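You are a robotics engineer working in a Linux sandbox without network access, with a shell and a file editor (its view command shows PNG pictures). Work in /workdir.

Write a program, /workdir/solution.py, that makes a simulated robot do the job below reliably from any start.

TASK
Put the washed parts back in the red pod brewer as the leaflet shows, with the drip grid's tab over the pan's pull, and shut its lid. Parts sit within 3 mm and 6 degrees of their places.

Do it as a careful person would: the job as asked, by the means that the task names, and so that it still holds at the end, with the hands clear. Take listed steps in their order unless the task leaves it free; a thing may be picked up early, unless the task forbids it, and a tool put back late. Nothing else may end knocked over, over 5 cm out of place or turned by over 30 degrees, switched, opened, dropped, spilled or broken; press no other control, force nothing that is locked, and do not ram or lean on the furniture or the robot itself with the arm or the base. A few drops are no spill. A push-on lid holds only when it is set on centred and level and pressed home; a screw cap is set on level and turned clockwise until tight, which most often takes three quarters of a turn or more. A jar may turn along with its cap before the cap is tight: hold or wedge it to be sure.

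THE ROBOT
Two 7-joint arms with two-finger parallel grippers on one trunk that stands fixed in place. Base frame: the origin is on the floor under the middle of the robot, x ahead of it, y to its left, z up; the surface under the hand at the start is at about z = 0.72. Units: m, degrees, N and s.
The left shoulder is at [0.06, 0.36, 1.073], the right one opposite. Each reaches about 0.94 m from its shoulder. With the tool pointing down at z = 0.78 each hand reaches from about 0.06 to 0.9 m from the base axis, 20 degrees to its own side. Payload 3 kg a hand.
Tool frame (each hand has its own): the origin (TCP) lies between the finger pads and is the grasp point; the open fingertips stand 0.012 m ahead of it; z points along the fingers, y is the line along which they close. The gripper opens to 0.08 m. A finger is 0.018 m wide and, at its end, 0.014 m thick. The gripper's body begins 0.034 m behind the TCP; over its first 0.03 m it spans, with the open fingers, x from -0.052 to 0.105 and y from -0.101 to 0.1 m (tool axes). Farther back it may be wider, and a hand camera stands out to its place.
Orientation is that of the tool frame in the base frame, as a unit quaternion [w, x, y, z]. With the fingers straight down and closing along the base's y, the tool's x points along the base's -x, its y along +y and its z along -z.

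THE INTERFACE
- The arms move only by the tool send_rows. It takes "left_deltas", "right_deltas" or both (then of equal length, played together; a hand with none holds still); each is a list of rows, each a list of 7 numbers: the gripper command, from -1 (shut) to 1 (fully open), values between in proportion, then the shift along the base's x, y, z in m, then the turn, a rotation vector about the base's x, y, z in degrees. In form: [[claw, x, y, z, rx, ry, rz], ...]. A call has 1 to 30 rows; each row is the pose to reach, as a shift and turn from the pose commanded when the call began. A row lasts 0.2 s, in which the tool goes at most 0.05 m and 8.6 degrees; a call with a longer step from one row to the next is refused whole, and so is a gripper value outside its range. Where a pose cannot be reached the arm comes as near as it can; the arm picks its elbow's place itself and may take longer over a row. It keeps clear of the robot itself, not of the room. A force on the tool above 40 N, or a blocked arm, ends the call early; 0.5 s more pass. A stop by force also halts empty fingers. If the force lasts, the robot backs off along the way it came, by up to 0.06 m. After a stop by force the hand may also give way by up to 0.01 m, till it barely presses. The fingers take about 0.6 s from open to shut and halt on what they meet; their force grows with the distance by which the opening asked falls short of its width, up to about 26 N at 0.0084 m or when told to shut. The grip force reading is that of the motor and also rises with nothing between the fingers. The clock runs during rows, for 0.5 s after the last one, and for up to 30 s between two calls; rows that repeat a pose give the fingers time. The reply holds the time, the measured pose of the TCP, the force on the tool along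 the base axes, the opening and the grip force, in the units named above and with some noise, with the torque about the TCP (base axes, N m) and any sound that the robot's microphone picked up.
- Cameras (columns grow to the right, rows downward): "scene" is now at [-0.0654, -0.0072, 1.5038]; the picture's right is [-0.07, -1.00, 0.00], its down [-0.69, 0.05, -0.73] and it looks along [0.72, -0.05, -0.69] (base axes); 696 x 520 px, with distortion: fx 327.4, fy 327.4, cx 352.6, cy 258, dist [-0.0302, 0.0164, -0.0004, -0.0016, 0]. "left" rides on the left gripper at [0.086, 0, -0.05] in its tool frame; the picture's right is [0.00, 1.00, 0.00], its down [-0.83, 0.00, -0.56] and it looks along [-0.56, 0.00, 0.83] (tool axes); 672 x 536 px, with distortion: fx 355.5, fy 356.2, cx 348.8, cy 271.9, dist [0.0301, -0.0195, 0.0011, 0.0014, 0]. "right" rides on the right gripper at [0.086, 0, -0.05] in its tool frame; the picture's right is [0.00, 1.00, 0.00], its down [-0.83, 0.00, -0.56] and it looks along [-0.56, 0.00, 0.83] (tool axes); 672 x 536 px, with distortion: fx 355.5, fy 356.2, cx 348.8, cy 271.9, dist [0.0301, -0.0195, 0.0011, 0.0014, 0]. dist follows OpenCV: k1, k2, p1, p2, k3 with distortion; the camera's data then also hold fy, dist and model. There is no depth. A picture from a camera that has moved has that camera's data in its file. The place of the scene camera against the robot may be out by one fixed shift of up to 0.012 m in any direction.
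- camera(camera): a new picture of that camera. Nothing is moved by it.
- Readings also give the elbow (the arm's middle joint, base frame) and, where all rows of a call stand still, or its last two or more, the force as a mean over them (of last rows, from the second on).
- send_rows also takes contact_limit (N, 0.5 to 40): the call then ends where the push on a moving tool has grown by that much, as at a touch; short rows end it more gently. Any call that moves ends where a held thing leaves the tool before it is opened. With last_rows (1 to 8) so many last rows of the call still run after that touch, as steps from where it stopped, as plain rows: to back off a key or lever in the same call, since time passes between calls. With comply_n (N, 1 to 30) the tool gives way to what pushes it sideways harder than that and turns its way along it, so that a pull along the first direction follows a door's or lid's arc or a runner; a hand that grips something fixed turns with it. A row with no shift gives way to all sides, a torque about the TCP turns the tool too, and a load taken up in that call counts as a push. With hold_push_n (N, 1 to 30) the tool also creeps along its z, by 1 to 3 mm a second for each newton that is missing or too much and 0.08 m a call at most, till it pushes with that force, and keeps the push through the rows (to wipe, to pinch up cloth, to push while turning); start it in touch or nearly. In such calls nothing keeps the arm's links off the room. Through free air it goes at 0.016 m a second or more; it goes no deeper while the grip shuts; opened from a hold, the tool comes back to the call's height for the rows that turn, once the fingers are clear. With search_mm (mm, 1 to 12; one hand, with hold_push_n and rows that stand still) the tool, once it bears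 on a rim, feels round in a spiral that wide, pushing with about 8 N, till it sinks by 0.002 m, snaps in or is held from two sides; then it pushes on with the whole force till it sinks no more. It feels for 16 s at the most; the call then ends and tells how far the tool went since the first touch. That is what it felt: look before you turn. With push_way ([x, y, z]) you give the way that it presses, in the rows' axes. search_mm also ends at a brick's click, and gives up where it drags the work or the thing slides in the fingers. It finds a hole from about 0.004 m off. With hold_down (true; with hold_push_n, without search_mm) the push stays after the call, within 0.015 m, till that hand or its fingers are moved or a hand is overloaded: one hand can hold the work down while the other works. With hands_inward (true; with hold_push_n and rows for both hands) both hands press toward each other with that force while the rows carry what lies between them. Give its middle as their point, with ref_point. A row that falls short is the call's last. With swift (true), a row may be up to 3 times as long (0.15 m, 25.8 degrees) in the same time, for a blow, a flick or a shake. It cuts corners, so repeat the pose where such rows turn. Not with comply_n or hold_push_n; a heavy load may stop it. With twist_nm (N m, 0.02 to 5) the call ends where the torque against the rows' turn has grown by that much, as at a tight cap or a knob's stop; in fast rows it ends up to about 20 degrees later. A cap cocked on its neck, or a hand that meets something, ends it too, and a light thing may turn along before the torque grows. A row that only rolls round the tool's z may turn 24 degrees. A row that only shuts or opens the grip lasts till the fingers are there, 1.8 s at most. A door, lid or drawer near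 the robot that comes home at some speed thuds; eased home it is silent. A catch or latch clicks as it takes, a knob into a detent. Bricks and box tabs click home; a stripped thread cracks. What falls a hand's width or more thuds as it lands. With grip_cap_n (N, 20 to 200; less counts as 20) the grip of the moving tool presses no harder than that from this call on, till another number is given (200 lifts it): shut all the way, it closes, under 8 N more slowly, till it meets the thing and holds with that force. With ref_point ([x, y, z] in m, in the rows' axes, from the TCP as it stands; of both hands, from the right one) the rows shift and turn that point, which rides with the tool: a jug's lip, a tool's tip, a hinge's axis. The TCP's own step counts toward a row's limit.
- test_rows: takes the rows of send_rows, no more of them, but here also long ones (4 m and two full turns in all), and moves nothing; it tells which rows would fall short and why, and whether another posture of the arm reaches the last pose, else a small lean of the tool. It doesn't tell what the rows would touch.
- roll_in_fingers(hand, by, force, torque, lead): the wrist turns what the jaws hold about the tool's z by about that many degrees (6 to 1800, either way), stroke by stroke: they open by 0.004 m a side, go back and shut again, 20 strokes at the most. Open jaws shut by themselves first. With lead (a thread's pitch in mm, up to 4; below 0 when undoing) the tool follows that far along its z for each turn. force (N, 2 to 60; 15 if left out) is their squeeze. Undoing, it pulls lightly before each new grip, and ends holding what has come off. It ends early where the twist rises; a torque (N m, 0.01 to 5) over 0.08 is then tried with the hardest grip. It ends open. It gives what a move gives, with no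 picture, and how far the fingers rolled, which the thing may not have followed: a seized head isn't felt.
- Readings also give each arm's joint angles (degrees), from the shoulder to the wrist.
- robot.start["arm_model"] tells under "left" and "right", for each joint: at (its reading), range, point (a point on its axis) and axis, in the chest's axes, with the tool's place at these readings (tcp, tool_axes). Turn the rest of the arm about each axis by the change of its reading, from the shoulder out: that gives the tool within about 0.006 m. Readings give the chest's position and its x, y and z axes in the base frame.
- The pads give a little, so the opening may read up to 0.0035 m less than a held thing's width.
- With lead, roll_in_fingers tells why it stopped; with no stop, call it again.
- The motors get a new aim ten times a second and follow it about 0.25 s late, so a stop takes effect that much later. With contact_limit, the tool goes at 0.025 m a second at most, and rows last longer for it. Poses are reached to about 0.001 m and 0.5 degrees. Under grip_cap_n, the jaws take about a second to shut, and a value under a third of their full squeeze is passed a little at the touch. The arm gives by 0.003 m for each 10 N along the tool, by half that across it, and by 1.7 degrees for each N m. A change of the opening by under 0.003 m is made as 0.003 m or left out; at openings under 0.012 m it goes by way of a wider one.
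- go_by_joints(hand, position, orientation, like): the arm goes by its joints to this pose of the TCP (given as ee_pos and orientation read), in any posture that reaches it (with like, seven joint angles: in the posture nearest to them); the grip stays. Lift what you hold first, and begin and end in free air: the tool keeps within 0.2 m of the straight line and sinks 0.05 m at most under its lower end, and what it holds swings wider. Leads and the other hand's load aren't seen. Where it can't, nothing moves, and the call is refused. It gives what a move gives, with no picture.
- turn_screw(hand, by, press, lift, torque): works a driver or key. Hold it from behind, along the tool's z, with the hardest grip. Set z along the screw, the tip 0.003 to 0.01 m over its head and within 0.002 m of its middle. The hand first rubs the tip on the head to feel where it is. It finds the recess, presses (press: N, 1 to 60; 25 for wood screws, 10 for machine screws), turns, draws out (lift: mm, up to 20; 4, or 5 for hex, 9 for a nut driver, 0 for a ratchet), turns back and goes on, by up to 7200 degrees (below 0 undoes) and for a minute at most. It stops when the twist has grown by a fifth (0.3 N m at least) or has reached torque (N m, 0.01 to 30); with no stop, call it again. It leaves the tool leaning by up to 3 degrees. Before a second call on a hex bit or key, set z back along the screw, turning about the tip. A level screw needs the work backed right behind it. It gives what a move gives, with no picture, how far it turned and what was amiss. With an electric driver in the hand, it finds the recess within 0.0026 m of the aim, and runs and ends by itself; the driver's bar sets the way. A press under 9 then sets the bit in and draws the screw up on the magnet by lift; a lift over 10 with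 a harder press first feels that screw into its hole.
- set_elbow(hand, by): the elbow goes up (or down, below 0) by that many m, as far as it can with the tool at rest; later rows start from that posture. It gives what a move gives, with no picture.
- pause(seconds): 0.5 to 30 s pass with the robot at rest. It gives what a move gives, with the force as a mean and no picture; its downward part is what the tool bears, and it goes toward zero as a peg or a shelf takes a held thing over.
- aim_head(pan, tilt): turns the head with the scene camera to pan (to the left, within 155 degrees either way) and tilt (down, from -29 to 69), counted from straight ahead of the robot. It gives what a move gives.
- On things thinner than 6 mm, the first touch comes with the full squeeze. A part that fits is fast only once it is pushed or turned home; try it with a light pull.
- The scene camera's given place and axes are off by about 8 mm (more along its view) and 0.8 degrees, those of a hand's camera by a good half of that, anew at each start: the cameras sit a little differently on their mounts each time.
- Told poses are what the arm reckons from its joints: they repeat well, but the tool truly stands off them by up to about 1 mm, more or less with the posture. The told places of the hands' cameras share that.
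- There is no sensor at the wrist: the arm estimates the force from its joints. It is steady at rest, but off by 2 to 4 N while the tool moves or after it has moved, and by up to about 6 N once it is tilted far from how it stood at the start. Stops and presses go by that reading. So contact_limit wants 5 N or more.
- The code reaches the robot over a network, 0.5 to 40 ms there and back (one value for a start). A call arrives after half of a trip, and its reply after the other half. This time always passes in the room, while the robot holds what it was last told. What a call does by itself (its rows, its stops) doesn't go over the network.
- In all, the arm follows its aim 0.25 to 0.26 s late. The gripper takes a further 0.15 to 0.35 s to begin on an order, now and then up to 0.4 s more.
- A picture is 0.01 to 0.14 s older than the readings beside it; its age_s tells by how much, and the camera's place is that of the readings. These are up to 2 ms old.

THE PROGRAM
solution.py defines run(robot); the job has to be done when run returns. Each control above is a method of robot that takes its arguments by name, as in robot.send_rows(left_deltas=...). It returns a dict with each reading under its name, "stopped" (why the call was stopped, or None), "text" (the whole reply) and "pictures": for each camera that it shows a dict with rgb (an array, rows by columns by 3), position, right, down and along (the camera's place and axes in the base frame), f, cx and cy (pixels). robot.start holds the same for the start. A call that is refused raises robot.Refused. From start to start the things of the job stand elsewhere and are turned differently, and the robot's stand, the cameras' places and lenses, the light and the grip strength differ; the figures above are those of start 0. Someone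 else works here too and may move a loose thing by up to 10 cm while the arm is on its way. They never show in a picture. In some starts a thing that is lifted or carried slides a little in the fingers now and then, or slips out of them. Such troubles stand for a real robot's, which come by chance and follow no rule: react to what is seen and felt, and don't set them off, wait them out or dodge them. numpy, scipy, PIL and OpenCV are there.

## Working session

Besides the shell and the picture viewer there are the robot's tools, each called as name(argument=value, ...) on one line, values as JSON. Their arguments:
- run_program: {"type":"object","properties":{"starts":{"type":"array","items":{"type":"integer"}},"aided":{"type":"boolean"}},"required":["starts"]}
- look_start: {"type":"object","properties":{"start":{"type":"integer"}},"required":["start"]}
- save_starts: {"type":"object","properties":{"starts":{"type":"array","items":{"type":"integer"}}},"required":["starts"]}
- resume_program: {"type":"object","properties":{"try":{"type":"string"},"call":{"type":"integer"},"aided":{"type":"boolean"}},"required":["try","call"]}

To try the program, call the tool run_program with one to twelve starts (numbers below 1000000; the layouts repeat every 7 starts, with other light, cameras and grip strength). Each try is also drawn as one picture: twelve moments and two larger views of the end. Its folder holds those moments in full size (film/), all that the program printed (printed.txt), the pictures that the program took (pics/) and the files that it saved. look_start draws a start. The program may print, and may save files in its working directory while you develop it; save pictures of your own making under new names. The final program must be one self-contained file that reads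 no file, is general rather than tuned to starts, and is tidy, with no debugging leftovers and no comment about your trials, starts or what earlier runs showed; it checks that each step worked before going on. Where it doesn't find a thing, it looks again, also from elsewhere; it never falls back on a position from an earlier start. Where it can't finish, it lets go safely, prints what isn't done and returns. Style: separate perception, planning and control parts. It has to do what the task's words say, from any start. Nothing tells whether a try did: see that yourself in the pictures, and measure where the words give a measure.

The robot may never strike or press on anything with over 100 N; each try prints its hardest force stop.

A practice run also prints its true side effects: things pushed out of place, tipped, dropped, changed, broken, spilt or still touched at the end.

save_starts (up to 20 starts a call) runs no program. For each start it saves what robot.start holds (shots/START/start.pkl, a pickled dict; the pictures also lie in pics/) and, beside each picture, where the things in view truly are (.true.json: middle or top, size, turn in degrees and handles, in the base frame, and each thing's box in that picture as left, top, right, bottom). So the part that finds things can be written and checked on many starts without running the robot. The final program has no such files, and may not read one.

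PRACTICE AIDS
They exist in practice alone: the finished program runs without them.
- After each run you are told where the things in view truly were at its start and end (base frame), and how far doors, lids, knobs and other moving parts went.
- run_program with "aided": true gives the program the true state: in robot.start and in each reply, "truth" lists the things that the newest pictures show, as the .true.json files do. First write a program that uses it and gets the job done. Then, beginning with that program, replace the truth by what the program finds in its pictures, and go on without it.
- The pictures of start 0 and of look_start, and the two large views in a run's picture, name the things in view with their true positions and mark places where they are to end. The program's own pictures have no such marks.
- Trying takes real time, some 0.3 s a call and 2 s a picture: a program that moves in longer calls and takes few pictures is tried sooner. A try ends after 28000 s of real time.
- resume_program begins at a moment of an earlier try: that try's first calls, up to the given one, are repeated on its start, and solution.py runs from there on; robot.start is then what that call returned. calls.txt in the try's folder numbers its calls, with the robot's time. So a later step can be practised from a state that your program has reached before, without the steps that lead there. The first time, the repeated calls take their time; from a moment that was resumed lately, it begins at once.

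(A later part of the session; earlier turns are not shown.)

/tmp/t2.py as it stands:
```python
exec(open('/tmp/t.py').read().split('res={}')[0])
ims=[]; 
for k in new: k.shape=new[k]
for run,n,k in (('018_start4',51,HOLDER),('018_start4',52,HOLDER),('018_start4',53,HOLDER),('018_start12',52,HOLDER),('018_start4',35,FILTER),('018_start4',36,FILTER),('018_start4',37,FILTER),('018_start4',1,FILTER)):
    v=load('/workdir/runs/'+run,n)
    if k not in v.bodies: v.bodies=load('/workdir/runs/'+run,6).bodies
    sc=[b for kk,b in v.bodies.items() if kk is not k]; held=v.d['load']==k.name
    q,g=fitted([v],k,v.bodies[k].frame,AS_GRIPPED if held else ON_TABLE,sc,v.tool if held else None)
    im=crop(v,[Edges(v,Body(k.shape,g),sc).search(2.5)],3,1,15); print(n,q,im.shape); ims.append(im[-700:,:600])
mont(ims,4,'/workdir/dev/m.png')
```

```bash
cd /workdir; cat src/f_plan.py
```

```text
# ======================================================================================
# Planning
# ======================================================================================

FINGERS_DOWN = turn("y", 180)
OUTWARD = {"left": 1, "right": -1}
YAWS = (0, -20, 20, -45, 45, -70, 70, -90, 90, -115, 115, -135, 135, -160, 160, 180)
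SHOULDERS = {"left": np.array([0.06, 0.36, 1.073]), "right": np.array([0.06, -0.36, 1.073])}
WRIST_TURNS = {"left": (-150, 95), "right": (-95, 150)}     # headings, from the arm's own direction
WRIST_REACH = (0.25, 0.713)
UPPER_ARM, FOREARM = 0.327, 0.393


def tool_pose(position, heading, lean):
    """Fingers down and leaning forward by `lean`, with the camera trailing behind `heading`."""
    return flat(*position, heading) @ turn("y", -lean) @ FINGERS_DOWN


def points_down(tool):
    return tilt_of(tool) > 118


def looking_at(target, distance, heading, lean):
    """The tool pose from which its camera has `target` in the middle of the picture."""
    camera = tool_pose((0, 0, 0), heading, lean) @ MOUNT
    return pose(target - distance * camera[:3, 2], camera[:3, :3]) @ inverse(MOUNT)


def bearing(side, tool):
    offset = tool[:3, 3] - SHOULDERS[side]
    return np.degrees(np.arctan2(offset[1], offset[0]))


def heading_of(side, tool):
    """The tool's heading, counted so that the wrist never has to pass its stop."""
    middle = bearing(side, tool) + np.mean(WRIST_TURNS[side])
    return middle + wrap(np.degrees(np.arctan2(-tool[0, 1], tool[1, 1])) - middle)


def wrist_of(side, tool):
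    axis, flange = tool[:3, 2], apply(tool, (0, 0, -0.207))
    toward = SHOULDERS[side] - flange
    return flange + 0.088 * unit(toward - dot(toward, axis) * axis)


def toward_elbow(side, wrist, offset=0.0):
    """The direction from the wrist to the raised elbow, or `offset` degrees above that."""
    back = SHOULDERS[side] - wrist
    stretch, level = np.linalg.norm(back), unit(np.cross(UP, back))
    cosine = np.clip((FOREARM ** 2 + stretch ** 2 - UPPER_ARM ** 2) / (2 * FOREARM * stretch), -1, 1)
    angle = np.arccos(cosine) + np.radians(offset)
    return np.cos(angle) * unit(back) + np.sin(angle) * unit(np.cross(back, level))


def wrist_angles(side, tool):
    """The roll of the forearm, the bend of the wrist and the turn of the hand, with the elbow up."""
    forearm, axis = -toward_elbow(side, wrist_of(side, tool), 12), tool[:3, 2]
    level, hinge = unit(np.cross(UP, forearm)), unit(np.cross(forearm, axis))
    return np.degrees([np.arccos(np.clip(level @ hinge, -1, 1)), np.arccos(np.clip(forearm @ axis, -1, 1)),
                       np.arctan2(np.cross(tool[:3, 1], hinge) @ axis, tool[:3, 1] @ hinge) * OUTWARD[side]])


def forearm_of(side, tool):
    """Centres and radii of balls that fill the wrist and the forearm."""
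    wrist = wrist_of(side, tool)
    along = toward_elbow(side, wrist)
    inward = unit(np.cross(tool[:3, 2], along)) * -OUTWARD[side]
    layout = np.array([(0, 0, 0.07), (0, 0.08, 0.065), (0.09, 0.07, 0.06), (0.18, 0.03, 0.07), (0.28, 0, 0.08)])
    return wrist + layout[:, :2] @ np.array([along, inward]), layout[:, 2]


def reachable(side, tool):
    stretch = np.linalg.norm(wrist_of(side, tool) - SHOULDERS[side])
    low, high = WRIST_TURNS[side]
    roll, bend, twist = wrist_angles(side, tool)
    return (WRIST_REACH[0] < stretch < WRIST_REACH[1] and low < heading_of(side, tool) - bearing(side, tool) < high
            and (bend < 27 or roll < 100) and (bend < 40 or not 110 < twist < 160))


def between(side, start, end, shares):
    """Tool poses on the straight way, with the wrist turning the way round that it can."""
    first, last = heading_of(side, start), heading_of(side, end)
    leaning = (turn("z", -first) @ start)[:3, :3]
    change = Rotation.from_matrix((turn("z", -last) @ end)[:3, :3] @ leaning.T).as_rotvec()
    return [flat(*(start[:3, 3] + s * (end[:3, 3] - start[:3, 3])), first + s * (last - first))
            @ from_twist(np.r_[0, 0, 0, s * change]) @ pose(rotation=leaning) for s in shares]


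def span(side, start, end):
    """The distance and the angle that the tool covers on the straight way."""
    turned = heading_of(side, end) - heading_of(side, start)
    return gap_between(start, end)[0], abs(turned) + gap_between(turn("z", turned) @ start, end)[1]


def hand_shape(gap):
    shape = Shape(0.007)
    for sign in (1, -1):
        for width, inner, outer, z in ((0.009, 0, 0.014, (-0.008, 0.012)), (0.010, 0.004, 0.021, (-0.020, -0.008)),
                                       (0.011, 0.010, 0.027, (-0.034, -0.020))):
            shape.box(both(width), (sign * (gap / 2 + inner), sign * (gap / 2 + outer)), z, "robot")
    shape.box(both(0.021), both(0.102), (-0.125, -0.034), "robot")
    shape.box((-0.052, -0.02), both(0.018), (-0.085, -0.045), "robot")
    shape.box((0.02, 0.08), both(0.007), (-0.10, -0.065), "robot")          # camera bracket
    shape.box((0.072, 0.106), both(0.016), (-0.085, -0.050), "robot")       # camera
    shape.box(both(0.035), (0, 0.097), (-0.16, -0.112), "robot")
    return shape.cylinder(0.047, (-0.31, -0.105), "robot").done()


def nearest(body, other, horizon):
    """How near one body's edges come to another's solids, up to `horizon`."""
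    points, radius = apply(inverse(other.frame) @ body.frame, body.shape.balls[0]), body.shape.balls[1]
    reach = (horizon + radius)[:, None]
    close = ((points > other.shape.bounds[0] - reach) & (points < other.shape.bounds[1] + reach)).all(axis=1)
    return np.min(other.shape.distance(points[close]) - radius[close], initial=horizon)


def distance_between(a, b, horizon=0.03):
    return min(nearest(a, b, horizon), nearest(b, a, horizon))


class Space:
    """The room that one hand has, with what it carries (a body in the tool frame), among obstacles."""

    def __init__(self, side, gap, obstacles, table, load=None):
        self.side, self.obstacles, self.table, self.load = side, obstacles, table, load
        self.moving = [Body(hand_shape(gap), np.eye(4))] + ([load] if load else [])

    def room(self, tool):
        """The distance from the obstacles."""
        bodies = [Body(b.shape, tool @ b.frame) for b in self.moving]
        centres, radii = forearm_of(self.side, tool)
        return min([distance_between(b, obstacle) for b in bodies for obstacle in self.obstacles]
                   + [np.min(obstacle.distance(centres) - radii) for obstacle in self.obstacles], default=0.03)

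    def clearance(self, tool):
        """The distance from the obstacles and the table; below zero out of reach."""
        if not reachable(self.side, tool):
            return -1.0
        height = min(Body(b.shape, tool @ b.frame).lowest() + 0.003 for b in self.moving)
        centres, radii = forearm_of(self.side, tool)
        height = min(height, np.min(centres[:, 2] - radii)) - self.table
        return min(height, self.room(tool)) if height > 0 else height

    def way_is_clear(self, start, end, margin):
        distance, angle = span(self.side, start, end)
        shares = np.linspace(0, 1, int(distance / 0.015 + angle / 6) + 2)
        coarse_first = np.concatenate([shares[4::8], shares[::8], shares[2::4], shares[1::2]])
        return all(self.clearance(between(self.side, start, end, [s])[0]) >= margin for s in coarse_first)

    def cost(self, way):
        """The length of a way, with what is carried high counting for more."""
        points = np.array([tool[:3, 3] for tool in way])
        heights = (points[1:, 2] + points[:-1, 2]) / 2 - points[:, 2].min()
        return np.linalg.norm(np.diff(points, axis=0), axis=1) @ (1 + 5 * heights * bool(self.load)) + 0.03 * len(way)

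    def route(self, start, goal, floor=0.0):
        """Waypoints of a short way to `goal` that crosses the table no lower than `floor`, or None."""
        wanted = min(0.018, 0.8 * self.clearance(start), 0.8 * self.clearance(goal))
        heights = np.maximum(np.sort([start[2, 3], goal[2, 3]]), floor)
        options = []
        for height in (heights[0], *(heights[1] + np.array([0, 0.03, 0.06, 0.1, 0.15, 0.21, 0.28, 0.36]))):
            a, b = (shift(z=max(height - end[2, 3], 0)) @ end for end in (start, goal))
            ways = [[a, b]]
            for x, y, share in itertools.product((0, -0.06, -0.12, -0.2), (0, -0.08, 0.08), (0.1, 0.5, 0.9)):
                ways.append([a, shift(x, y) @ between(self.side, a, b, [share])[0], b])
            for top in between(self.side, a, b, (0.25, 0.5, 0.65, 0.8) if self.load else ()):
                ways.append([pose((*top[:2, 3], start[2, 3]), start[:3, :3]), top, b])
            options += [[start, *way, goal] for way in ways]
        known = {}

        def leg_is_clear(a, b, margin):
            key = a.tobytes(), b.tobytes(), margin
            if key not in known:
                known[key] = np.allclose(a, b) or self.way_is_clear(a, b, margin)
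            return known[key]

        options.sort(key=self.cost)
        for margin, way in itertools.product(np.maximum(wanted * np.array([1, 0.6, 0.25]), 0.001), options):
            if all(leg_is_clear(a, b, margin) for a, b in zip(way, way[1:])):
                return [b for a, b in zip(way, way[1:]) if not np.allclose(a, b)]
        return None


class Grip:
    """A way to hold a part: the tool's pose in the part's frame, and the width between the pads.

    A thin wall may be approached askew; it then swings into line as the pads close.
    """

    def __init__(self, tool, width, spare, skew=0):
        self.tool, self.width, self.skew = tool, width, skew
        swung = turn("z", skew) @ tool if points_down(tool) else tool @ turn("z", skew)
        self.approach = pose(tool[:3, 3], swung[:3, :3])
        self.opening = min(width + spare + 0.028 * np.tan(np.radians(abs(skew))), 0.08)


def backed(tool, distance):
    return tool @ shift(z=-distance)


def fan(point, headings, leans, width, spare=0.016, skews=(0,), short=0.0):
    """Grips that aim at one point of a part and stop `short` of it, the preferred ones first."""
    return [Grip(backed(tool_pose(point, heading, lean), short), width, spare, skew)
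            for skew in skews for lean in leans for heading in headings]


class Step:
    """One step of the leaflet.

    The part belongs at `place` in the frame of `parent`. It goes there along `way`, offsets from
    its place, some with a pitch: it is carried to the first and lined up at the second. From
    `snug` above its place it may need a push, on the point `top` with the fingers `apart`. It is
    put in with one of `grips`; `other_grips` only serve to move it to where one of those can be
    had. The hand's own camera sees a held part that is `thin` edge-on, so the other hand's
    camera measures it.
    """

    def __init__(self, kind, side, parent, place, way, grips, other_grips, snug=0.0, top=None, apart=0.0, thin=False):
        self.kind, self.side, self.parent, self.place = kind, side, parent, shift(*place)
        self.way = [shift(*offset[:3]) @ turn("y", sum(offset[3:])) for offset in way]
        self.grips, self.other_grips = grips, other_grips
        self.snug, self.top, self.apart, self.thin = snug, top, apart, thin

    def is_home(self, scene, frame, height):
        """Whether a part at `frame` is in its place, or no more than `height` above it."""
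        error = to_twist(inverse(scene.place(self)) @ frame)
        turned = np.degrees(np.linalg.norm(error[3:] if self.kind.period else error[3:5]))
        return np.linalg.norm(error[:2]) < 0.003 and error[2] < height and turned < 3


ANY_LEAN = (0, 15, -15, 30, -30, 37, 45, -45)
ANY_SKEW = (0, 20, -20, 36, -36, 48, -48)
STEPS = [
    Step(PAN, "left", BREWER, (-0.0538, 0, 0.012),
         [(-0.04, 0, 0.027), (-0.04, 0, 0.015), (-0.04, 0, 0.0005), (0.001, 0, 0.0003)],
         fan((-0.069, 0, 0.0175), [0], (18, 12, 24), 0.031),
         fan((-0.072, 0, 0.0175), (0, 180), ANY_LEAN, 0.031)
         + fan((0, 0.046, 0.022), (0, 180), ANY_LEAN, 0.003, 0.02, ANY_SKEW[:3])
         + fan((0, -0.046, 0.022), (0, 180), ANY_LEAN, 0.003, 0.02, ANY_SKEW[:3]), thin=True),
    Step(GRID, "left", PAN, (0, 0, 0.0198),
         [(-0.018, 0, 0.022, 3.5), (-0.004, 0, 0.014, 3.5), (-0.004, 0, 0.0048, 3.5), (0.0013, 0, 0.0048, 3.5),
          (0.0007, 0, -0.0005)],
         fan((-0.048, 0, 0.021), [0], (28, 25), 0.032),
         fan((-0.048, 0, 0.0185), (90, -90), ANY_LEAN, 0.005, skews=ANY_SKEW)
         + fan((-0.048, 0, 0.0205), (0, 180), ANY_LEAN, 0.032), thin=True),
    Step(TANK, "right", BREWER, (0.040, -0.0936, 0.012), [(0, 0, 0.03), (0, 0, 0.018), (0, 0, -0.001)],
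         fan((-0.0504, 0, 0.146), [90], (15, 20, 12), 0.003, 0.024),
         fan((0, 0, 0.146), [0], ANY_LEAN[:5], 0.054) + fan((-0.0504, 0, 0.146), (90, -90), ANY_LEAN[:5], 0.003, 0.024)),
    Step(FILTER, "right", TANK, (0, 0, 0.004), [(0, 0, 0.178), (0, 0, 0.166), (0, 0, 0.06), (0, 0, 0.003)],
         fan((0, 0, 0.139), [90], (15, 12, 18), 0.020),
         fan((0, 0, 0.139), [90], ANY_LEAN, 0.020), 0.007, (0, 0, 0.1461)),
    Step(COVER, "right", TANK, (0, 0, 0.1522), [(0, 0, 0.024), (0, 0, 0.012), (0, 0, -0.001)],
         fan((0, 0, 0.0285), [90], (18, 24, 30), 0.047),
         fan((0, 0, 0.0285), [90], ANY_LEAN, 0.047) + fan((0, 0, 0.0285), [0], ANY_LEAN, 0.011, skews=ANY_SKEW),
         0.004, (0, 0, 0.027)),
    Step(HOLDER, "left", BREWER, (-0.0351, 0, 0.1482), [(0, 0, 0.069), (0, 0, 0.057), (0, 0, 0.008)],
         fan((0, 0, 0.060), [0], (15, 20), 0.051),
         fan((0, 0, 0.055), [0], ANY_LEAN, 0.051), 0.012, (0, 0, 0.0641), 0.036),
]
STEP_OF = {step.kind: step for step in STEPS}
STAND_OFF = 0.055

# Grips on a fallen part: slanting ones to stand it up, squarer ones to lay it elsewhere first.
SQUARE = (90, -90, 68, -68, 112, -112)
FALLEN_GRIPS = {
    TANK: fan((-0.0504, 0, 0.1537), (90, -90), [35], 0.003, 0.024, short=-0.007)
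    + fan((-0.035, 0, 0.146), [0], (45, 35), 0.054)
    + fan((-0.04, 0, 0.08), [0], SQUARE[::2], 0.054) + fan((-0.04, 0, 0.08), [180], SQUARE[1::2], 0.054),
    FILTER: fan((0, 0, 0.133), [0], (50, 42, 60), 0.020, short=0.009)
    + fan((0, 0, 0.075), [0], SQUARE, 0.010, short=0.004)
    + fan((0, 0, 0.085), [0], SQUARE[:2], 0.010, skews=ANY_SKEW[3:], short=0.003),
    HOLDER: fan((0, 0, 0.053), [0], (40, 45, 35), 0.051, 0.024)
    + fan((0, 0, 0.036), [0], SQUARE, 0.051, 0.024) + fan((0, 0, 0.014), [0], (-145, -138), 0.051, 0.024)
    + [Grip(tool_pose((-0.024, 0, 0.032), 0, 90) @ turn("z", spin), 0.064, 0.016) for spin in (90, -90)],
}


def moving_grips(step, frame):
    return FALLEN_GRIPS[step.kind] if is_fallen(frame) else step.other_grips


def equivalents(kind, frame):
    """The frames that describe the same part in the same place."""
    return [frame @ turn("z", a) for a in np.arange(0, 360, kind.period or 15)]


def room_for(side, grip, tool, obstacles, table):
    """The clearance of the open hand on its way to a grip at `tool`."""
    space = Space(side, grip.opening, obstacles, table)
    room = np.inf
    for distance in (0, STAND_OFF, STAND_OFF / 2):
        room = min(room, space.clearance(backed(tool, distance)) if room > 0 else room)
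    return room


def feasible_grips(side, kind, frame, grips, obstacles, table):
    """The grips that the hand has room for, as (grip, part frame), the best ones first."""
    options = []
    for (rank, grip), same in itertools.product(enumerate(grips), equivalents(kind, frame)):
        tool = same @ grip.approach
        room = room_for(side, grip, tool, obstacles, table) if points_down(tool) else 0
        if grip.skew and room > 0:
            room = min(room, *(distance_between(Body(kind.shape, tool @ inverse(grip.tool)), b) for b in obstacles))
        if room > 0.004:
            awkward = abs(heading_of(side, tool) - yaw_of(grips[0].tool @ FINGERS_DOWN) / 2) + 5 * abs(grip.skew)
            options.append((min(room, 0.012) - 0.002 * rank / len(grips) - 2e-5 * awkward, grip, same))
    return [option[1:] for option in sorted(options, key=lambda option: -option[0])]


def free_spots(step, scene, depths):
    """Places beside the brewer, at these x, to set a part down; the roomiest first."""
    spots = np.array([(x, scene.brewer[1, 3] + OUTWARD[step.side] * y, scene.table + 0.01)
                      for x in depths for y in (0.26, 0.22, 0.30, 0.34, 0.38, 0.18)])
    room = np.min([b.distance(spots) for b in scene.bodies(step.kind)], axis=0)
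    return [spots[i] - 0.01 * UP for i in np.argsort(-np.minimum(room, 0.14), kind="stable")]


def can_leave(side, grip, kind, frame, obstacles, table):
    return (points_down(frame @ grip.tool) and room_for(side, grip, frame @ grip.tool, obstacles, table) > 0.004
            and min(distance_between(Body(kind.shape, frame), b) for b in obstacles) > 0.02)


def setting_down(step, side, grip, scene):
    """An upright pose at which `grip` can leave the part for a grip that puts it in, or None."""
    obstacles, depths = scene.bodies(step.kind), max(scene.brewer[0, 3], 0.68) + np.array([0, -0.04, 0.04, 0.08])
    for spot, yaw in itertools.product(free_spots(step, scene, depths)[:6], YAWS):
        frame = flat(*spot, yaw)
        if (can_leave(side, grip, step.kind, frame, obstacles, scene.table)
                and feasible_grips(step.side, step.kind, frame, step.grips[:1], obstacles, scene.table)):
            return frame
    return None


class Transfer:
    """A hand's grip on a part at `frame`, and where it sets the part down (None: in its place)."""

    def __init__(self, kind, side, grip, frame, stop=None):
        self.kind, self.side, self.grip, self.frame, self.stop = kind, side, grip, frame, stop
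        self.tool = frame @ grip.approach


def ways_to_take(step, scene, grips):
    """The hands and grips, as (side, grip, part frame), with which a loose part can be taken."""
    frame, obstacles = scene.loose[step.kind], scene.bodies(step.kind)
    for side in sorted(OUTWARD, key=lambda name: name != step.side):
        for grip, same in feasible_grips(side, step.kind, frame, grips, obstacles, scene.table)[:12]:
            yield side, grip, same


def plan_standing(step, scene):
    """Stands a part where the grip that puts it in can be had."""
    grips = [grip for grip in moving_grips(step, scene.loose[step.kind]) if points_down(grip.tool)]
    for side, grip, same in ways_to_take(step, scene, grips):
        stop = setting_down(step, side, grip, scene)
        space = Space(side, grip.width, scene.bodies(step.kind), scene.table, Body(step.kind.shape, inverse(grip.tool)))
        if stop is not None and space.route(shift(z=0.02) @ same @ grip.approach, shift(z=0.02) @ stop @ grip.tool):
            return Transfer(step.kind, side, grip, same, stop)
    return None


def plan_laying(step, scene):
    """Lays a fallen part down in such a way that it can be stood up."""
    kind, obstacles = step.kind, scene.bodies(step.kind)
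    ways = list(ways_to_take(step, scene, FALLEN_GRIPS[kind]))
    for spot, rest, yaw in itertools.product(free_spots(step, scene, (0.63, 0.66))[:3], filter(is_fallen, kind.rests), YAWS):
        lying = flat(*spot, yaw) @ rest
        stops = (Transfer(kind, side, grip, same, stop) for side, grip, same in ways for stop in (lying, lying @ turn("z", 180))
                 if can_leave(side, grip, kind, stop, obstacles, scene.table))
        transfer = next(stops, None)
        if transfer and plan_standing(step, scene.moving(kind, lying)):
            return transfer
    return None


def plan_setting_aside(step, scene):
    return plan_standing(step, scene) or (plan_laying(step, scene) if is_fallen(scene.loose[step.kind]) else None)


def plan_clearing(scene, step, grip, frames):
    """Sets aside a loose part that the hand would meet with the step's part at any of `frames`."""
    tools = [backed(frame @ grip.approach, distance) for frame in frames for distance in (0, STAND_OFF / 2, STAND_OFF)]
    for other in STEPS:
        if other is not step and other.kind in scene.loose:
            obstacle = Body(other.kind.shape, scene.loose[other.kind])
            space = Space(step.side, grip.opening, [obstacle], scene.table, Body(step.kind.shape, inverse(grip.tool)))
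            if min(space.room(tool) for tool in tools) < 0.004:
                return plan_setting_aside(other, scene)
    return None


def plan_access(step, scene):
    """Sets a part aside for a better grip, or else whatever keeps the hand from it."""
    aside = plan_setting_aside(step, scene)
    if aside:
        return aside
    frame = scene.loose[step.kind]
    options = feasible_grips(step.side, step.kind, frame, step.grips + moving_grips(step, frame),
                             scene.bodies(*scene.loose), scene.table)
    return next(filter(None, (plan_clearing(scene, step, grip, [same]) for grip, same in options)), None)


def plan_ahead(step, scene):
    """Fetches a later part that the hand could not get at once the step's part is in."""
    later = scene.after(step)
    for other in STEPS:
        if other.kind in later.loose and not any(
                feasible_grips(other.side, other.kind, later.loose[other.kind], [grip], later.bodies(*later.loose), later.table)
                for grip in other.grips + moving_grips(other, later.loose[other.kind])):
            return plan_access(other, scene)
    return None


def plan_transfer(step, scene):
    """The next move for a step: to clear its way, to put its part in, or to get a better grip on it."""
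    clearing = plan_clearing(scene, step, step.grips[0], [scene.place(step) @ offset for offset in step.way])
    clearing = clearing or plan_ahead(step, scene)
    if clearing:
        return clearing
    kind = step.kind
    for grip, same in feasible_grips(step.side, kind, scene.loose[kind], step.grips, scene.bodies(kind), scene.table):
        return Transfer(kind, step.side, grip, same)
    return plan_access(step, scene)


def side_view(scene):
    """The right hand's pose for watching the pan and the grid go in."""
    return looking_at(apply(scene.brewer, (-0.075, 0, 0.04)), 0.39, yaw_of(scene.brewer) + 82, 20)


def lid_view(scene, heading):
    """The left hand's pose for seeing the lid at any angle, with the brewer under it."""
    return looking_at(apply(scene.brewer, (-0.02, 0, 0.2)), 0.30, yaw_of(scene.brewer) + heading, 25)


def lid_tool(scene, angle):
    """The tool pose that holds the lid's handle by its sides, with the lid open by `angle`."""
    handle = apply(HINGE @ turn("y", angle), HANDLE)
    return scene.brewer @ tool_pose(handle, 0, np.interp(angle, (0, LID_OPEN), (15, 30)))


def lid_angle(scene, tool):
    """How far the lid is open, with its handle in the hand at `tool`."""
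    x, _, z = (inverse(scene.brewer @ HINGE) @ tool)[:3, 3]
    return max(float(np.degrees(np.arctan2(z, -x))), 0.0)
```

```bash
cd /workdir; cat src/g_control.py src/h_job.py
```

```text
# ======================================================================================
# Control
# ======================================================================================

ELBOW_UP = [0, 10, 0, 110, 0, 80, -20]


class Arm:
    """One arm with its gripper and camera."""

    def __init__(self, robot, side):
        self.robot, self.side = robot, side
        self.calibration, self.load = Calibration(), None
        self._read(robot.start)
        self.claw = float(np.clip(self.gap / 0.04 - 1, -1, 1))

    def _read(self, reply):
        w, x, y, z = reply[f"{self.side}_orientation"]
        self.tool = pose(reply[f"{self.side}_ee_pos"], Rotation.from_quat([x, y, z, w]).as_matrix())
        self.gap = reply[f"{self.side}_finger_gap"]
        self.joints = reply[f"{self.side}_joint angles"]
        self.force = np.array(reply[f"{self.side}_contact_force"])
        return reply

    def _send(self, poses, **limits):
        """Plays tool poses as rows; returns why the call stopped, if it did."""
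        rows = []
        for target in poses:
            turned = Rotation.from_matrix(target[:3, :3] @ self.tool[:3, :3].T).as_rotvec(degrees=True)
            rows.append([float(v) for v in (self.claw, *(target[:3, 3] - self.tool[:3, 3]), *turned)])
        try:
            stopped = self._read(self.robot.send_rows(**{f"{self.side}_deltas": rows}, **limits))["stopped"]
        except self.robot.Refused as refusal:
            raise Trouble(f"a move was refused: {refusal}") from None
        if self.load and not self.holds(self.load.grip.width):
            name, self.load = self.load.kind.name, None
            raise Trouble(f"the {name} slipped out of the fingers")
        return stopped

    def is_wound_up(self):
        return max(abs(self.joints[0]), abs(self.joints[2])) > 70 or abs(self.joints[4]) > 100

    def unwind(self, target):
        """Goes by the joints to `target`, in the posture with the elbow up."""
        x, y, z, w = Rotation.from_matrix(target[:3, :3]).as_quat().tolist()
        try:
            self._read(self.robot.go_by_joints(hand=self.side, position=target[:3, 3].tolist(),
                                               orientation=[w, x, y, z], like=ELBOW_UP))
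        except self.robot.Refused as refusal:
            raise Trouble(f"the {self.side} arm cannot unwind: {refusal}") from None

    def hand(self):
        return Body(hand_shape(self.gap), self.tool)

    def holds(self, width):
        return max(width - 0.004, 0.001) < self.gap < width + 0.006

    def look(self):
        picture = self.robot.camera(camera=self.side)["pictures"][self.side]
        view = View(picture, self.gap, self.calibration)
        self.tool = view.tool
        return view

    def set_opening(self, width):
        self.claw = float(np.clip(width / 0.04 - 1, -1, 1))
        self._send([self.tool] * 4)

    def grasp(self, width):
        """Closes with the full force on something of this width; returns whether it is held."""
        self.set_opening(max(width - 0.015, 0))
        return self.holds(width)

    def move(self, target, pace=1.0):
        """Goes straight through free air, easing in and out."""
        for _ in range(3):
            distance, angle = span(self.side, self.tool, target)
            count = int(max(distance / 0.028, angle / 5) / pace) + 2
            if count > 28:
                self.move(between(self.side, self.tool, target, [0.5])[0], pace)
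                return self.move(target, pace)
            shares = (1 - np.cos(np.linspace(0, np.pi, count + 1)[1:])) / 2
            stopped = self._send(between(self.side, self.tool, target, [*shares, 1]))
            if stopped and "left the tool" not in stopped:      # a slip is told by the opening
                raise Trouble(f"the {self.side} arm stopped: {stopped}")
            distance, angle = gap_between(self.tool, target)
            if distance < 0.003 and angle < 1.5:
                return None
        raise Trouble(f"the {self.side} arm fell short")

    def follow(self, poses, limit):
        """Goes slowly through poses that lie close together; returns whether it met something."""
        return bool(self._send(list(poses) + [poses[-1]], contact_limit=limit))

    def feel(self, target, limit=6.0):
        """Goes slowly to `target`, slowest at the end; returns whether it met something."""
        distance, angle = gap_between(self.tool, target)
        count = int(np.clip(max(distance / 0.0028, angle / 0.8), 2, 28))
        return self.follow(between(self.side, self.tool, target, 1 - np.linspace(1, 0, count + 1)[1:] ** 1.4), limit)

    def press(self, direction, force):
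        """From a touch, pushes with `force` for two seconds."""
        self._send([self.tool] * 10, hold_push_n=force, push_way=[float(v) for v in direction])


# ======================================================================================
# The job
# ======================================================================================

CROSSING = 0.19
PARKING = (0.67, 0.44, 1.03, -20, 0)
LOOKOUTS = ((0.58, 0.26, 1.09, 0, -8), (0.60, 0.40, 1.06, -15, 0), (0.70, 0.26, 1.10, -45, -5), (0.52, 0.10, 1.12, 0, -14))
NUDGES = [(0, 0), (0, 0)] + [(r * np.cos(a), r * np.sin(a)) for r, first in ((0.0012, 0), (0.002, np.pi / 4))
                             for a in first + np.array([0, 2, 1, 3]) * np.pi / 2]
ATTEMPTS = 14


def lookout(side, x, y, z, heading, lean):
    return tool_pose((x, y * OUTWARD[side], z), heading * OUTWARD[side], lean)


class Job:
    def __init__(self, robot):
        self.arms = {side: Arm(robot, side) for side in OUTWARD}
        self.scene = Scene()
        self.surveyed = set()

    # Getting about

    def other(self, arm):
        return next(other for other in self.arms.values() if other is not arm)

    def space(self, arm):
        load = Body(arm.load.kind.shape, arm.load.hold) if arm.load else None
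        return Space(arm.side, arm.gap, [*self.scene.bodies(), self.other(arm).hand()], self.scene.table, load)

    def travel(self, arm, goal):
        """An empty hand crosses the table above the tallest part, wherever that may be by now."""
        space = self.space(arm)
        if space.clearance(arm.tool) < 0.002:
            ways_out = [backed(arm.tool, 0.025), shift(z=0.025) @ arm.tool, shift(x=-0.025, z=0.005) @ arm.tool]
            arm.move(max(ways_out, key=space.clearance), 0.4)
        low = arm.load or np.linalg.norm((goal - arm.tool)[:2, 3]) < 0.04
        way = space.route(arm.tool, goal, 0.0 if low else self.scene.table + CROSSING)
        if way is None:
            raise Trouble(f"the {arm.side} arm has no free way")
        for waypoint in way:
            arm.move(waypoint, 0.7 if arm.load else 1.0)

    def park(self, arm, post=None):
        parking = lookout(arm.side, *PARKING)
        if arm.is_wound_up():
            try:
                self.travel(arm, parking)
            except Trouble:
                arm.move(shift(z=max(self.scene.table + 0.4 - arm.tool[2, 3], 0)) @ arm.tool)
            arm.unwind(shift(z=max(arm.tool[2, 3] - parking[2, 3], 0)) @ parking)
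        post = parking if post is None else post
        if gap_between(arm.tool, post)[0] > 0.01:
            self.travel(arm, post)

    def take_turn(self, side, post=None):
        """Returns this side's arm, with the other one parked or at `post`."""
        arm = self.arms[side]
        if arm.is_wound_up() or (post is not None and arm.tool[1, 3] * OUTWARD[side] < 0 and arm.tool[2, 3] > 0.9):
            self.park(arm)
        self.park(self.other(arm), post)
        return arm

    # Finding things

    def survey(self, side, attempt):
        """Finds the brewer, calibrates the hand's camera on it from several sides, and spots the parts."""
        scene = self.scene
        for arm in self.arms.values():
            if not self.surveyed and arm.tool[2, 3] < LOOKOUTS[0][2] - 0.005:
                arm.move(shift(z=LOOKOUTS[0][2] - arm.tool[2, 3]) @ arm.tool)
        arm = self.take_turn(side)
        arm.set_opening(0.08)
        self.travel(arm, lookout(side, *LOOKOUTS[attempt % len(LOOKOUTS)]))
        views = [arm.look()]
        if (attempt or not self.surveyed) and not scene.guess_brewer(views[0]):
            raise Trouble("the brewer is not to be seen")
        for distance, heading, lean in ((0.33, -80, 8), (0.30, -45, 28), (0.33, 0, 12), (0.40, -25, -8)):
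            heading = yaw_of(scene.brewer) + heading * OUTWARD[side]
            self.travel(arm, looking_at(apply(scene.brewer, (0, 0, 0.11)), distance, heading, lean))
            views.append(arm.look())
        if not scene.calibrate(views, arm.calibration):
            arm.calibration = Calibration()
            raise Trouble("the pictures of the brewer do not agree")
        self.surveyed.add(side)
        for step in STEPS:
            if step.side == side:
                scene.spot(views[0], step.kind, (TABLE_AREA[0], sorted((0.0, 0.52 * OUTWARD[side]))))
        return True

    def check_brewer(self):
        """Measures the brewer afresh with a free hand's camera, in case it has been shifted."""
        arm = min(self.arms.values(), key=lambda arm: (bool(arm.load), arm.tool[2, 3]))
        other = self.other(arm)
        if not other.load:
            self.park(other)
        for place in LOOKOUTS[:3]:
            self.travel(arm, lookout(arm.side, *place))
            if self.scene.track_brewer(arm.look(), [other.hand()]):
                return
        raise Trouble("the brewer is nowhere to be seen")

    def search(self, step):
        """Looks for a part, on the table and in its place, from one lookout after the other."""
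        for side in sorted(OUTWARD, key=lambda name: name != step.side):
            arm = self.take_turn(side)
            arm.set_opening(0.08)
            for place in LOOKOUTS:
                self.travel(arm, lookout(side, *place))
                view = arm.look()
                self.scene.review(view, step.kind)
                if self.scene.spot_in_place(view, step) or self.scene.spot(view, step.kind, TABLE_AREA):
                    return True
        return False

    def sight(self, arm, kind, tolerance):
        """Measures the part that the hand is about to take; returns the view if it is where it was."""
        before, view = self.scene.loose[kind], arm.look()
        self.scene.review(view, kind)
        if not self.scene.follow(view, kind):
            del self.scene.loose[kind]
            raise Moved(f"the {kind.name} is no longer where it was")
        distance, angle = gap_between(before, self.scene.loose[kind])
        if distance > tolerance or angle > 6:
            raise Moved(f"the {kind.name} has been moved")
        return view

    def measure(self, arm):
        """Measures the held part against the brewer in a new picture; returns the part's pose."""
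        load, scene = arm.load, self.scene
        held, scenery = Body(load.kind.shape, arm.tool @ load.hold), []
        if STEP_OF[load.kind].thin:
            view, scenery = self.other(arm).look(), [arm.hand()]
            scene.tie_to_brewer(view, [held, *scenery])
        else:
            view = arm.look()
            scene.tie_brewer_to(view, [held])
        load.measure(view, arm.tool, scene.bodies() + scenery)
        return arm.tool @ load.hold

    # Handling parts

    def pick(self, arm, transfer):
        scene, kind, grip = self.scene, transfer.kind, transfer.grip
        scene.loose[kind] = transfer.frame
        above = backed(transfer.tool, STAND_OFF)
        self.travel(arm, shift(z=max(scene.table + CROSSING - above[2, 3], 0.03)) @ above)
        arm.set_opening(grip.opening)
        views = [self.sight(arm, kind, 0.01)]
        self.travel(arm, backed(scene.loose[kind] @ grip.approach, STAND_OFF))
        views.append(self.sight(arm, kind, 0.005))
        frame = scene.loose[kind]
        _, frame = fitted(views, kind, frame, ON_TABLE, scene.bodies(kind), pose(frame[:3, 3]), (4, 2.5))
        tool = frame @ grip.approach
        arm.move(backed(tool, 0.028))
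        if arm.feel(tool):
            arm.move(backed(tool, STAND_OFF), 0.5)
            raise Moved(f"the fingers met something at the {kind.name}")
        if not arm.grasp(grip.width):
            arm.set_opening(grip.opening)
            arm.move(backed(tool, STAND_OFF), 0.5)
            raise Moved(f"the fingers missed the {kind.name}")
        del scene.loose[kind]
        miss = inverse(arm.tool) @ tool
        arm.load = Load(kind, grip, shift(y=-miss[1, 3]) @ miss @ inverse(grip.tool), frame)
        arm.move(shift(z=0.02) @ arm.tool, 0.5)

    def let_go(self, arm):
        load, arm.load = arm.load, None
        arm.set_opening(load.grip.opening - 0.003)
        arm.move(backed(arm.tool, STAND_OFF), 0.5)

    def set_down(self, arm, frame):
        kind = arm.load.kind
        self.travel(arm, shift(z=0.02) @ frame @ inverse(arm.load.hold))
        if not STEP_OF[kind].thin:
            self.measure(arm)
        arm.move(shift(z=0.012) @ frame @ inverse(arm.load.hold))
        arm.feel(shift(z=-0.0125) @ arm.tool)
        self.scene.loose[kind] = frame
        self.let_go(arm)

    def empty_hands(self):
        for arm in [arm for arm in self.arms.values() if arm.load]:
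            load = arm.load
            for hold in (load.hold, inverse(load.grip.tool)):
                load.hold = hold
                stop = setting_down(STEP_OF[load.kind], arm.side, Grip(inverse(hold), load.grip.width, 0.016), self.scene)
                if stop is not None:
                    break
            self.set_down(arm, load.origin if stop is None else stop)

    def line_up(self, arm, step, offset):
        """Brings the held part to an offset from its place, by sight."""
        for _ in range(4):
            frame = self.measure(arm)
            goal = self.scene.place(step) @ offset
            error = to_twist(inverse(goal) @ frame)
            askew = np.degrees(np.linalg.norm(error[3:] if step.kind.period else error[3:5])) > 0.5
            if not askew and np.linalg.norm(error[:2]) < 0.0007 and abs(error[2]) < 0.002:
                return
            self.check_hold(arm, step)
            arm.move(goal @ inverse(arm.load.hold) if askew else pose(goal[:3, 3] - frame[:3, 3]) @ arm.tool, 0.5)

    def check_hold(self, arm, step):
        """Makes sure that the hand still fits to the brewer, as the part now sits in the fingers."""
        space = Space(arm.side, arm.gap, self.scene.bodies(), self.scene.table)
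        place = shift(z=0.002) @ self.scene.place(step)
        if min(space.clearance(place @ offset @ inverse(arm.load.hold)) for offset in step.way[1:]) < 0.0003:
            raise Trouble(f"the {step.kind.name} has turned too far in the fingers")

    def put_in(self, arm, step):
        scene = self.scene
        self.check_hold(arm, step)
        self.travel(arm, scene.place(step) @ step.way[0] @ inverse(arm.load.hold))
        for nudge in NUDGES:
            way = [shift(*nudge) @ offset for offset in step.way[1:]]
            self.line_up(arm, step, way[0])
            trail = []
            for offset in way[1:]:
                trail.append(arm.tool)
                met = arm.feel(scene.place(step) @ offset @ inverse(arm.load.hold))
                frame = self.measure(arm)
                if met and gap_between(frame, scene.place(step) @ offset)[0] > 0.0025:
                    break
            if step.is_home(scene, frame, step.snug + 0.0015):
                scene.seated[step.kind] = inverse(scene.brewer) @ scene.place(step)
                return self.let_go(arm)
            for waypoint in reversed(trail):
                arm.move(waypoint, 0.3)
        raise Trouble(f"the {step.kind.name} does not go in")

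    def tamp(self, arm, step):
        """Pushes a part home with the fingertips."""
        tips, edge = step.grips[0].tool[:3, :3], np.array([0.009, 0, 0.012])
        tool = self.scene.place(step) @ pose(step.top - tips @ edge, tips)
        arm.set_opening(step.apart)
        arm.move(shift(z=step.snug + 0.008) @ tool)
        arm.feel(shift(z=-0.002) @ tool)
        for force in (12, 22, 30):
            arm.press(-UP, force)
            if arm.tool[2, 3] - tool[2, 3] < 0.0007:
                break
        arm.move(shift(z=0.022) @ arm.tool, 0.5)
        arm.move(backed(arm.tool, 0.03))
        arm.set_opening(0.06)

    def confirm(self, arm, step):
        """Measures a part that has been let go in its place."""
        kind, scene = step.kind, self.scene
        views, scenery = [arm.look()], scene.bodies(kind)
        scene.tie_brewer_to(views[0])
        if step.thin:
            views.append(self.other(arm).look())
            scene.tie_to_brewer(views[1], [arm.hand()])
        quality, frame = fitted(views, kind, scene.place(step), ANYHOW, scenery)
        if quality > 0.35 and step.is_home(scene, frame, 0.0025):
            scene.seated[kind] = inverse(scene.brewer) @ fitted(views, kind, scene.place(step), IN_PLACE, scenery)[1]
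            return True
        del scene.seated[kind]
        raise Trouble(f"the {kind.name} does not sit right")

    def fit_part(self, step, _):
        """One move toward having a step done; returns whether it is."""
        scene, post = self.scene, side_view(self.scene) if step.thin else None
        for other in STEPS:
            if other.kind not in (*scene.loose, *scene.seated) and not self.search(other) and other is step:
                raise Hopeless(f"the {step.kind.name} is nowhere to be seen")
        if step.kind in scene.seated:
            arm = self.take_turn(step.side, post)
            self.travel(arm, backed(scene.place(step) @ step.grips[0].tool, STAND_OFF))
        else:
            transfer = plan_transfer(step, scene)
            if transfer is None:
                del scene.loose[step.kind]
                raise Moved(f"no hand can get at the {step.kind.name}")
            arm = self.take_turn(transfer.side, post if transfer.stop is None else None)
            self.pick(arm, transfer)
            if transfer.stop is not None:
                self.set_down(arm, transfer.stop)
                return False
            self.put_in(arm, step)
        if step.top:
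            self.tamp(arm, step)
        return self.confirm(arm, step)

    # The lid

    def lid_is_shut(self, arm):
        for heading in (-75, -55, -90):
            self.travel(arm, lid_view(self.scene, heading))
            view = arm.look()
            if self.scene.track_brewer(view) and self.scene.read_lid(view):
                return self.scene.lid < 1.5
        raise Trouble("the lid cannot be made out")

    def shut_lid(self, attempt):
        """Leads the lid down by its handle and presses it home; returns whether it is shut."""
        arm, scene = self.take_turn("left"), self.scene
        arm.set_opening(0.06)
        if self.lid_is_shut(arm):
            return True
        tool = lid_tool(scene, scene.lid)
        self.travel(arm, backed(tool, 0.03))
        try:
            if arm.feel(tool):
                raise Trouble("the fingers met something at the lid")
            if not arm.grasp(HANDLE_WIDTH):
                raise Trouble("the fingers missed the lid's handle")
            for end, pace, limit in ((55, 2.0, 25), (8, 2.0, 25), (-1, 0.4, 8)):
                angles = np.arange(end, scene.lid, pace)[::-1]
                if len(angles) and arm.follow([lid_tool(scene, angle) for angle in angles[-29:]], limit):
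                    scene.lid = lid_angle(scene, arm.tool)
                    break
                scene.lid = max(min(end, scene.lid), 0)
            if scene.lid < 8:
                arm.press(-UP, min(15 + 10 * attempt, 30))
        finally:
            arm.set_opening(0.06)
            arm.move(backed(arm.tool, 0.05))
        return self.lid_is_shut(arm)

    # The whole

    def insist(self, action, *subject):
        """Repeats an action till it reports success, and takes stock after each setback."""
        unsettled = False
        for attempt in range(ATTEMPTS):
            try:
                if unsettled and len(self.surveyed) == len(self.arms):
                    self.check_brewer()
                    self.empty_hands()
                unsettled = False
                if action(*subject, attempt):
                    return
            except Trouble as trouble:
                print(f"Setback: {trouble}.")
                unsettled = not isinstance(trouble, Moved)
        raise Hopeless("too many setbacks")

    def withdraw(self):
        """Sets down whatever is still held and takes both hands clear."""
        for action in (self.empty_hands, self.empty_hands, *(partial(self.park, arm) for arm in self.arms.values())):
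            try:
                action()
            except Trouble as trouble:
                print(f"While withdrawing: {trouble}.")

    def run(self):
        try:
            for side in ("right", "left"):
                self.insist(self.survey, side)
            for step in STEPS:
                self.insist(self.fit_part, step)
            self.insist(self.shut_lid)
            print("All parts are in place and the lid is shut.")
        except Hopeless as reason:
            missing = [f"the {step.kind.name} is not in" for step in STEPS if step.kind not in self.scene.seated]
            print(f"Stopping, since {reason}. Not done: {', '.join(missing + ['the lid is not shut'])}.")
        self.withdraw()


def run(robot):
    Job(robot).run()
```

```bash
cd /workdir; cat dev/t1.py dev/t2.py dev/fk.py dev/chk.py dev/ed.py; ls runs | tail -30; cat runs/023_start40/log.txt | head -60
```

```text
import sys; sys.path.insert(0,'/workdir/dev')
from ov import *
def scene_of(v):
    S=Scene(); S.table=v.d['table']; S.brewer=v.bodies[BREWER].frame
    for k,b in v.bodies.items():
        if k in (BREWER,LID): continue
        if k.name in v.d['seated']: S.seated[k]=inverse(S.brewer)@b.frame
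        else: S.loose[k]=b.frame
    return S
if __name__=='__main__':
    print(forearm_of('right',tool_pose((.887,-.227,.795),-2,30))[0],forearm_of('left',tool_pose((.887,.227,.795),-2,30))[0])
    S=scene_of(load('/workdir/runs/017_start4',46))
    sp=Space('right',.06,S.bodies(COVER),S.table)
    for lean in (18,21,24,27,30):
        t=tool_pose((.9131,-.2287,.748),-2,lean); print(lean,[round(sp.clearance(backed(t,d)),4) for d in (0,.03,.055,.08)])
    r=plan_transfer(STEP_OF[COVER],S); print(r and (r.kind.name,r.side,r.grip.width,heading_of(r.side,r.tool),180-tilt_of(r.tool),r.stop))
    for run,n in (('017_start3',54),('017_start5',61),('014_start0',6)):
        S=scene_of(load('/workdir/runs/'+run,n))
        for st in STEPS:
            later=[x.kind for x in STEPS[STEPS.index(st):]]
            sp=Space(st.side,st.grips[0].opening,S.bodies(*later),S.table)
            t=S.place(st)@st.grips[0].tool; c,r=forearm_of(st.side,t)
            print(run,st.kind.name,round(sp.clearance(t),4),round(min(np.min(o.distance(c)-r) for o in sp.obstacles),3))
    v=load('/workdir/runs/017_start5',53); S=scene_of(v); fr=S.loose.pop(HOLDER); g=STEP_OF[HOLDER].grips[0]
    sp=Space('left',.05,S.bodies(),S.table,Body(HOLDER.shape,inverse(g.tool)))
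    t=fr@g.tool; print([round(sp.clearance(shift(z=z)@t),4) for z in np.arange(.02,.3,.02)],sp.clearance(S.place(STEP_OF[HOLDER],(0,0,.069))@g.tool))
import sys; sys.path.insert(0,'/workdir/dev')
from t1 import *
import time
def show(r): return r and (r.kind.name,r.side,r.grip.width,r.grip.skew,round(heading_of(r.side,r.tool)),round(180-tilt_of(r.tool)),None if r.stop is None else (r.stop[:3,3].round(3),round(yaw_of(r.stop))))
S=scene_of(load('/workdir/runs/017_start4',46)); t=time.time()
print(show(plan_transfer(STEP_OF[COVER],S)),time.time()-t)
for n in range(7):
    T=true_frames(json.load(open(glob.glob(f'/workdir/shots/{n}/pics/*scene.true.json')[0])))
    for f in glob.glob(f'/workdir/shots/{n}/pics/*.true.json'): T.update(true_frames(json.load(open(f))))
    S=Scene(); S.brewer=T.pop(BREWER); S.loose=T; print('layout',n)
    for st in STEPS:
        for i in range(4):
            t=time.time(); r=plan_transfer(st,S); print('  ',show(r),'%.1f'%(time.time()-t))
            if r is None or r.stop is None: break
            S.loose[r.kind]=r.stop
        del S.loose[st.kind]; S.seated[st.kind]=inverse(S.brewer)@S.place(st)
import sys; sys.path.insert(0,'/workdir/dev')
from t1 import *
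AM=pickle.load(open('/workdir/shots/0/start.pkl','rb'))['arm_model']
def fk(side,q):
    m=AM[side]; T=shift(0,0,1.073); out=[]
    for j,a in zip(m['joints'] if 'joints' in m else m,q):
        p,ax=np.array(j['point']),np.array(j['axis'])
        out.append((apply(T,p),T[:3,:3]@ax))
        T=T@pose(p)@pose(rotation=Rotation.from_rotvec(np.radians(a-j['at'])*ax).as_matrix())@pose(-p)
    return out,T@pose(m['tcp'],np.array(m['tool_axes']).T)
if __name__=='__main__':
    print(AM['right'].keys())
    np.set_printoptions(precision=3)
    J,tool=fk('right',[10.6, 57.8, -4.8, 87.6, 23.4, 5.0, -18.9])
    for p,a in J: print(p,a)
    print(tool); t=tool_pose((.832,-.301,.767),5,30); print(forearm_of('right',t),wrist_angles('right',t))
    S=scene_of(load('/workdir/runs/023_start38',44))
    c,r=forearm_of('right',t)
    for k in (BREWER,LID,TANK,FILTER,PAN,HOLDER): print(k.name,Body(k.shape,S.frame(k)).distance(c)-r)
"""relative end poses from the last truth in each run"""
import sys,glob,pickle,re,numpy as np
for run in sorted(glob.glob('runs/'+sys.argv[1]+'_*'),key=lambda r:int(r.split('start')[1])):
    t=open(run+'/log.txt').read()
    tries=[(k.split()[-1],len(re.findall('TRY '+k,t))) for k in ('drip pan','drip grid','water tank','water filter','tank cover','pod holder')]
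    errs=[np.abs(np.array(m.split(),float)).max() for m in re.findall(r'ERR \[([^\]]*)\]',t)]
    print(run[9:],' '.join(f'{k}:{n}' for k,n in tries if n!=1),'maxERR',max(errs,default=0),'stops',len(re.findall('<<stop',t)),'unwind',t.count('UNWIND'),'lid',re.findall(r'lid read \w+ (\S+)',t),'heard',re.findall(r"heard[^\]]*",t)[:3])
def sub(path,a,b,n=1):
    path='/workdir/src/'+path; s=open(path).read(); assert s.count(a)==n,(path,a,s.count(a)); open(path,'w').write(s.replace(a,b))
018_start6
018_start7
018_start8
018_start9
020_start9
021_start10
022_start15
022_start20
022_start21
022_start22
022_start23
022_start24
022_start25
022_start26
022_start27
022_start28
022_start29
022_start8
023_start30
023_start31
023_start32
023_start33
023_start34
023_start35
023_start36
023_start37
023_start38
023_start39
023_start40
023_start8
[v1 t=6] find brewer 0.84 (0.6899,-0.0018,0.7199) yaw 15.9 tilt 0 2.3s
[v2 t=14] [v3 t=18] [v4 t=21] [v5 t=24] calib False [0.1, 0.11, 0.04, 0.01, 0.0] [-3.47 -1.63 -0.89 -0.51 -0.15  0.15] 0.2
Setback: the pictures of the brewer do not agree.
[v6 t=33] find brewer 0.77 (0.7800,0.0325,0.7195) yaw 12.7 tilt 0 2.0s
[v7 t=40] [v8 t=43] [v9 t=47] Setback: the right arm has no free way.
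[v10 t=62] find brewer 0.80 (0.7793,0.0318,0.7191) yaw 12.9 tilt 0 2.9s
[v11 t=68] [v12 t=72] [v13 t=75] Setback: the right arm has no free way.
[v14 t=90] find brewer 0.95 (0.7812,0.0356,0.7196) yaw 12.9 tilt 0 2.2s
[v15 t=98] [v16 t=102] [v17 t=105] Setback: the right arm has no free way.
[v18 t=119] find brewer 0.79 (0.7816,0.0351,0.7198) yaw 12.9 tilt 0 2.0s
[v19 t=127] [v20 t=130] [v21 t=134] Setback: the right arm has no free way.
[v22 t=149] find brewer 0.77 (0.7797,0.0325,0.7195) yaw 12.7 tilt 0 1.7s
[v23 t=155] [v24 t=158] [v25 t=162] Setback: the right arm has no free way.
[v26 t=176] find brewer 0.79 (0.7797,0.0315,0.7191) yaw 12.9 tilt 0 2.4s
[v27 t=182] [v28 t=185] [v29 t=189] Setback: the right arm has no free way.
UNWIND right
[v30 t=210] find brewer 0.95 (0.7809,0.0355,0.7196) yaw 12.9 tilt 0 2.0s
[v31 t=218] [v32 t=221] [v33 t=224] Setback: the right arm has no free way.
[v34 t=238] find brewer 0.80 (0.7816,0.0351,0.7198) yaw 12.9 tilt 0 2.1s
[v35 t=245] [v36 t=249] [v37 t=252] Setback: the right arm has no free way.
[v38 t=266] find brewer 0.77 (0.7799,0.0329,0.7195) yaw 12.7 tilt 0 1.8s
[v39 t=273] [v40 t=276] [v41 t=280] Setback: the right arm has no free way.
[v42 t=294] find brewer 0.80 (0.7793,0.0314,0.7190) yaw 12.9 tilt 0 2.4s
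[v43 t=300] [v44 t=304] [v45 t=307] Setback: the right arm has no free way.
[v46 t=321] find brewer 0.95 (0.7810,0.0356,0.7196) yaw 12.9 tilt 0 2.3s
[v47 t=329] [v48 t=332] [v49 t=336] Setback: the right arm has no free way.
UNWIND right
[v50 t=356] find brewer 0.80 (0.7814,0.0351,0.7197) yaw 12.9 tilt 0 2.0s
[v51 t=364] [v52 t=367] [v53 t=370] Setback: the right arm has no free way.
[v54 t=386] find brewer 0.77 (0.7801,0.0327,0.7195) yaw 12.7 tilt 0 1.6s
[v55 t=392] [v56 t=395] [v57 t=399] Setback: the right arm has no free way.
Stopping, since too many setbacks. Not done: the drip pan is not in, the drip grid is not in, the water tank is not in, the water filter is not in, the tank cover is not in, the pod holder is not in, the lid is not shut.
```

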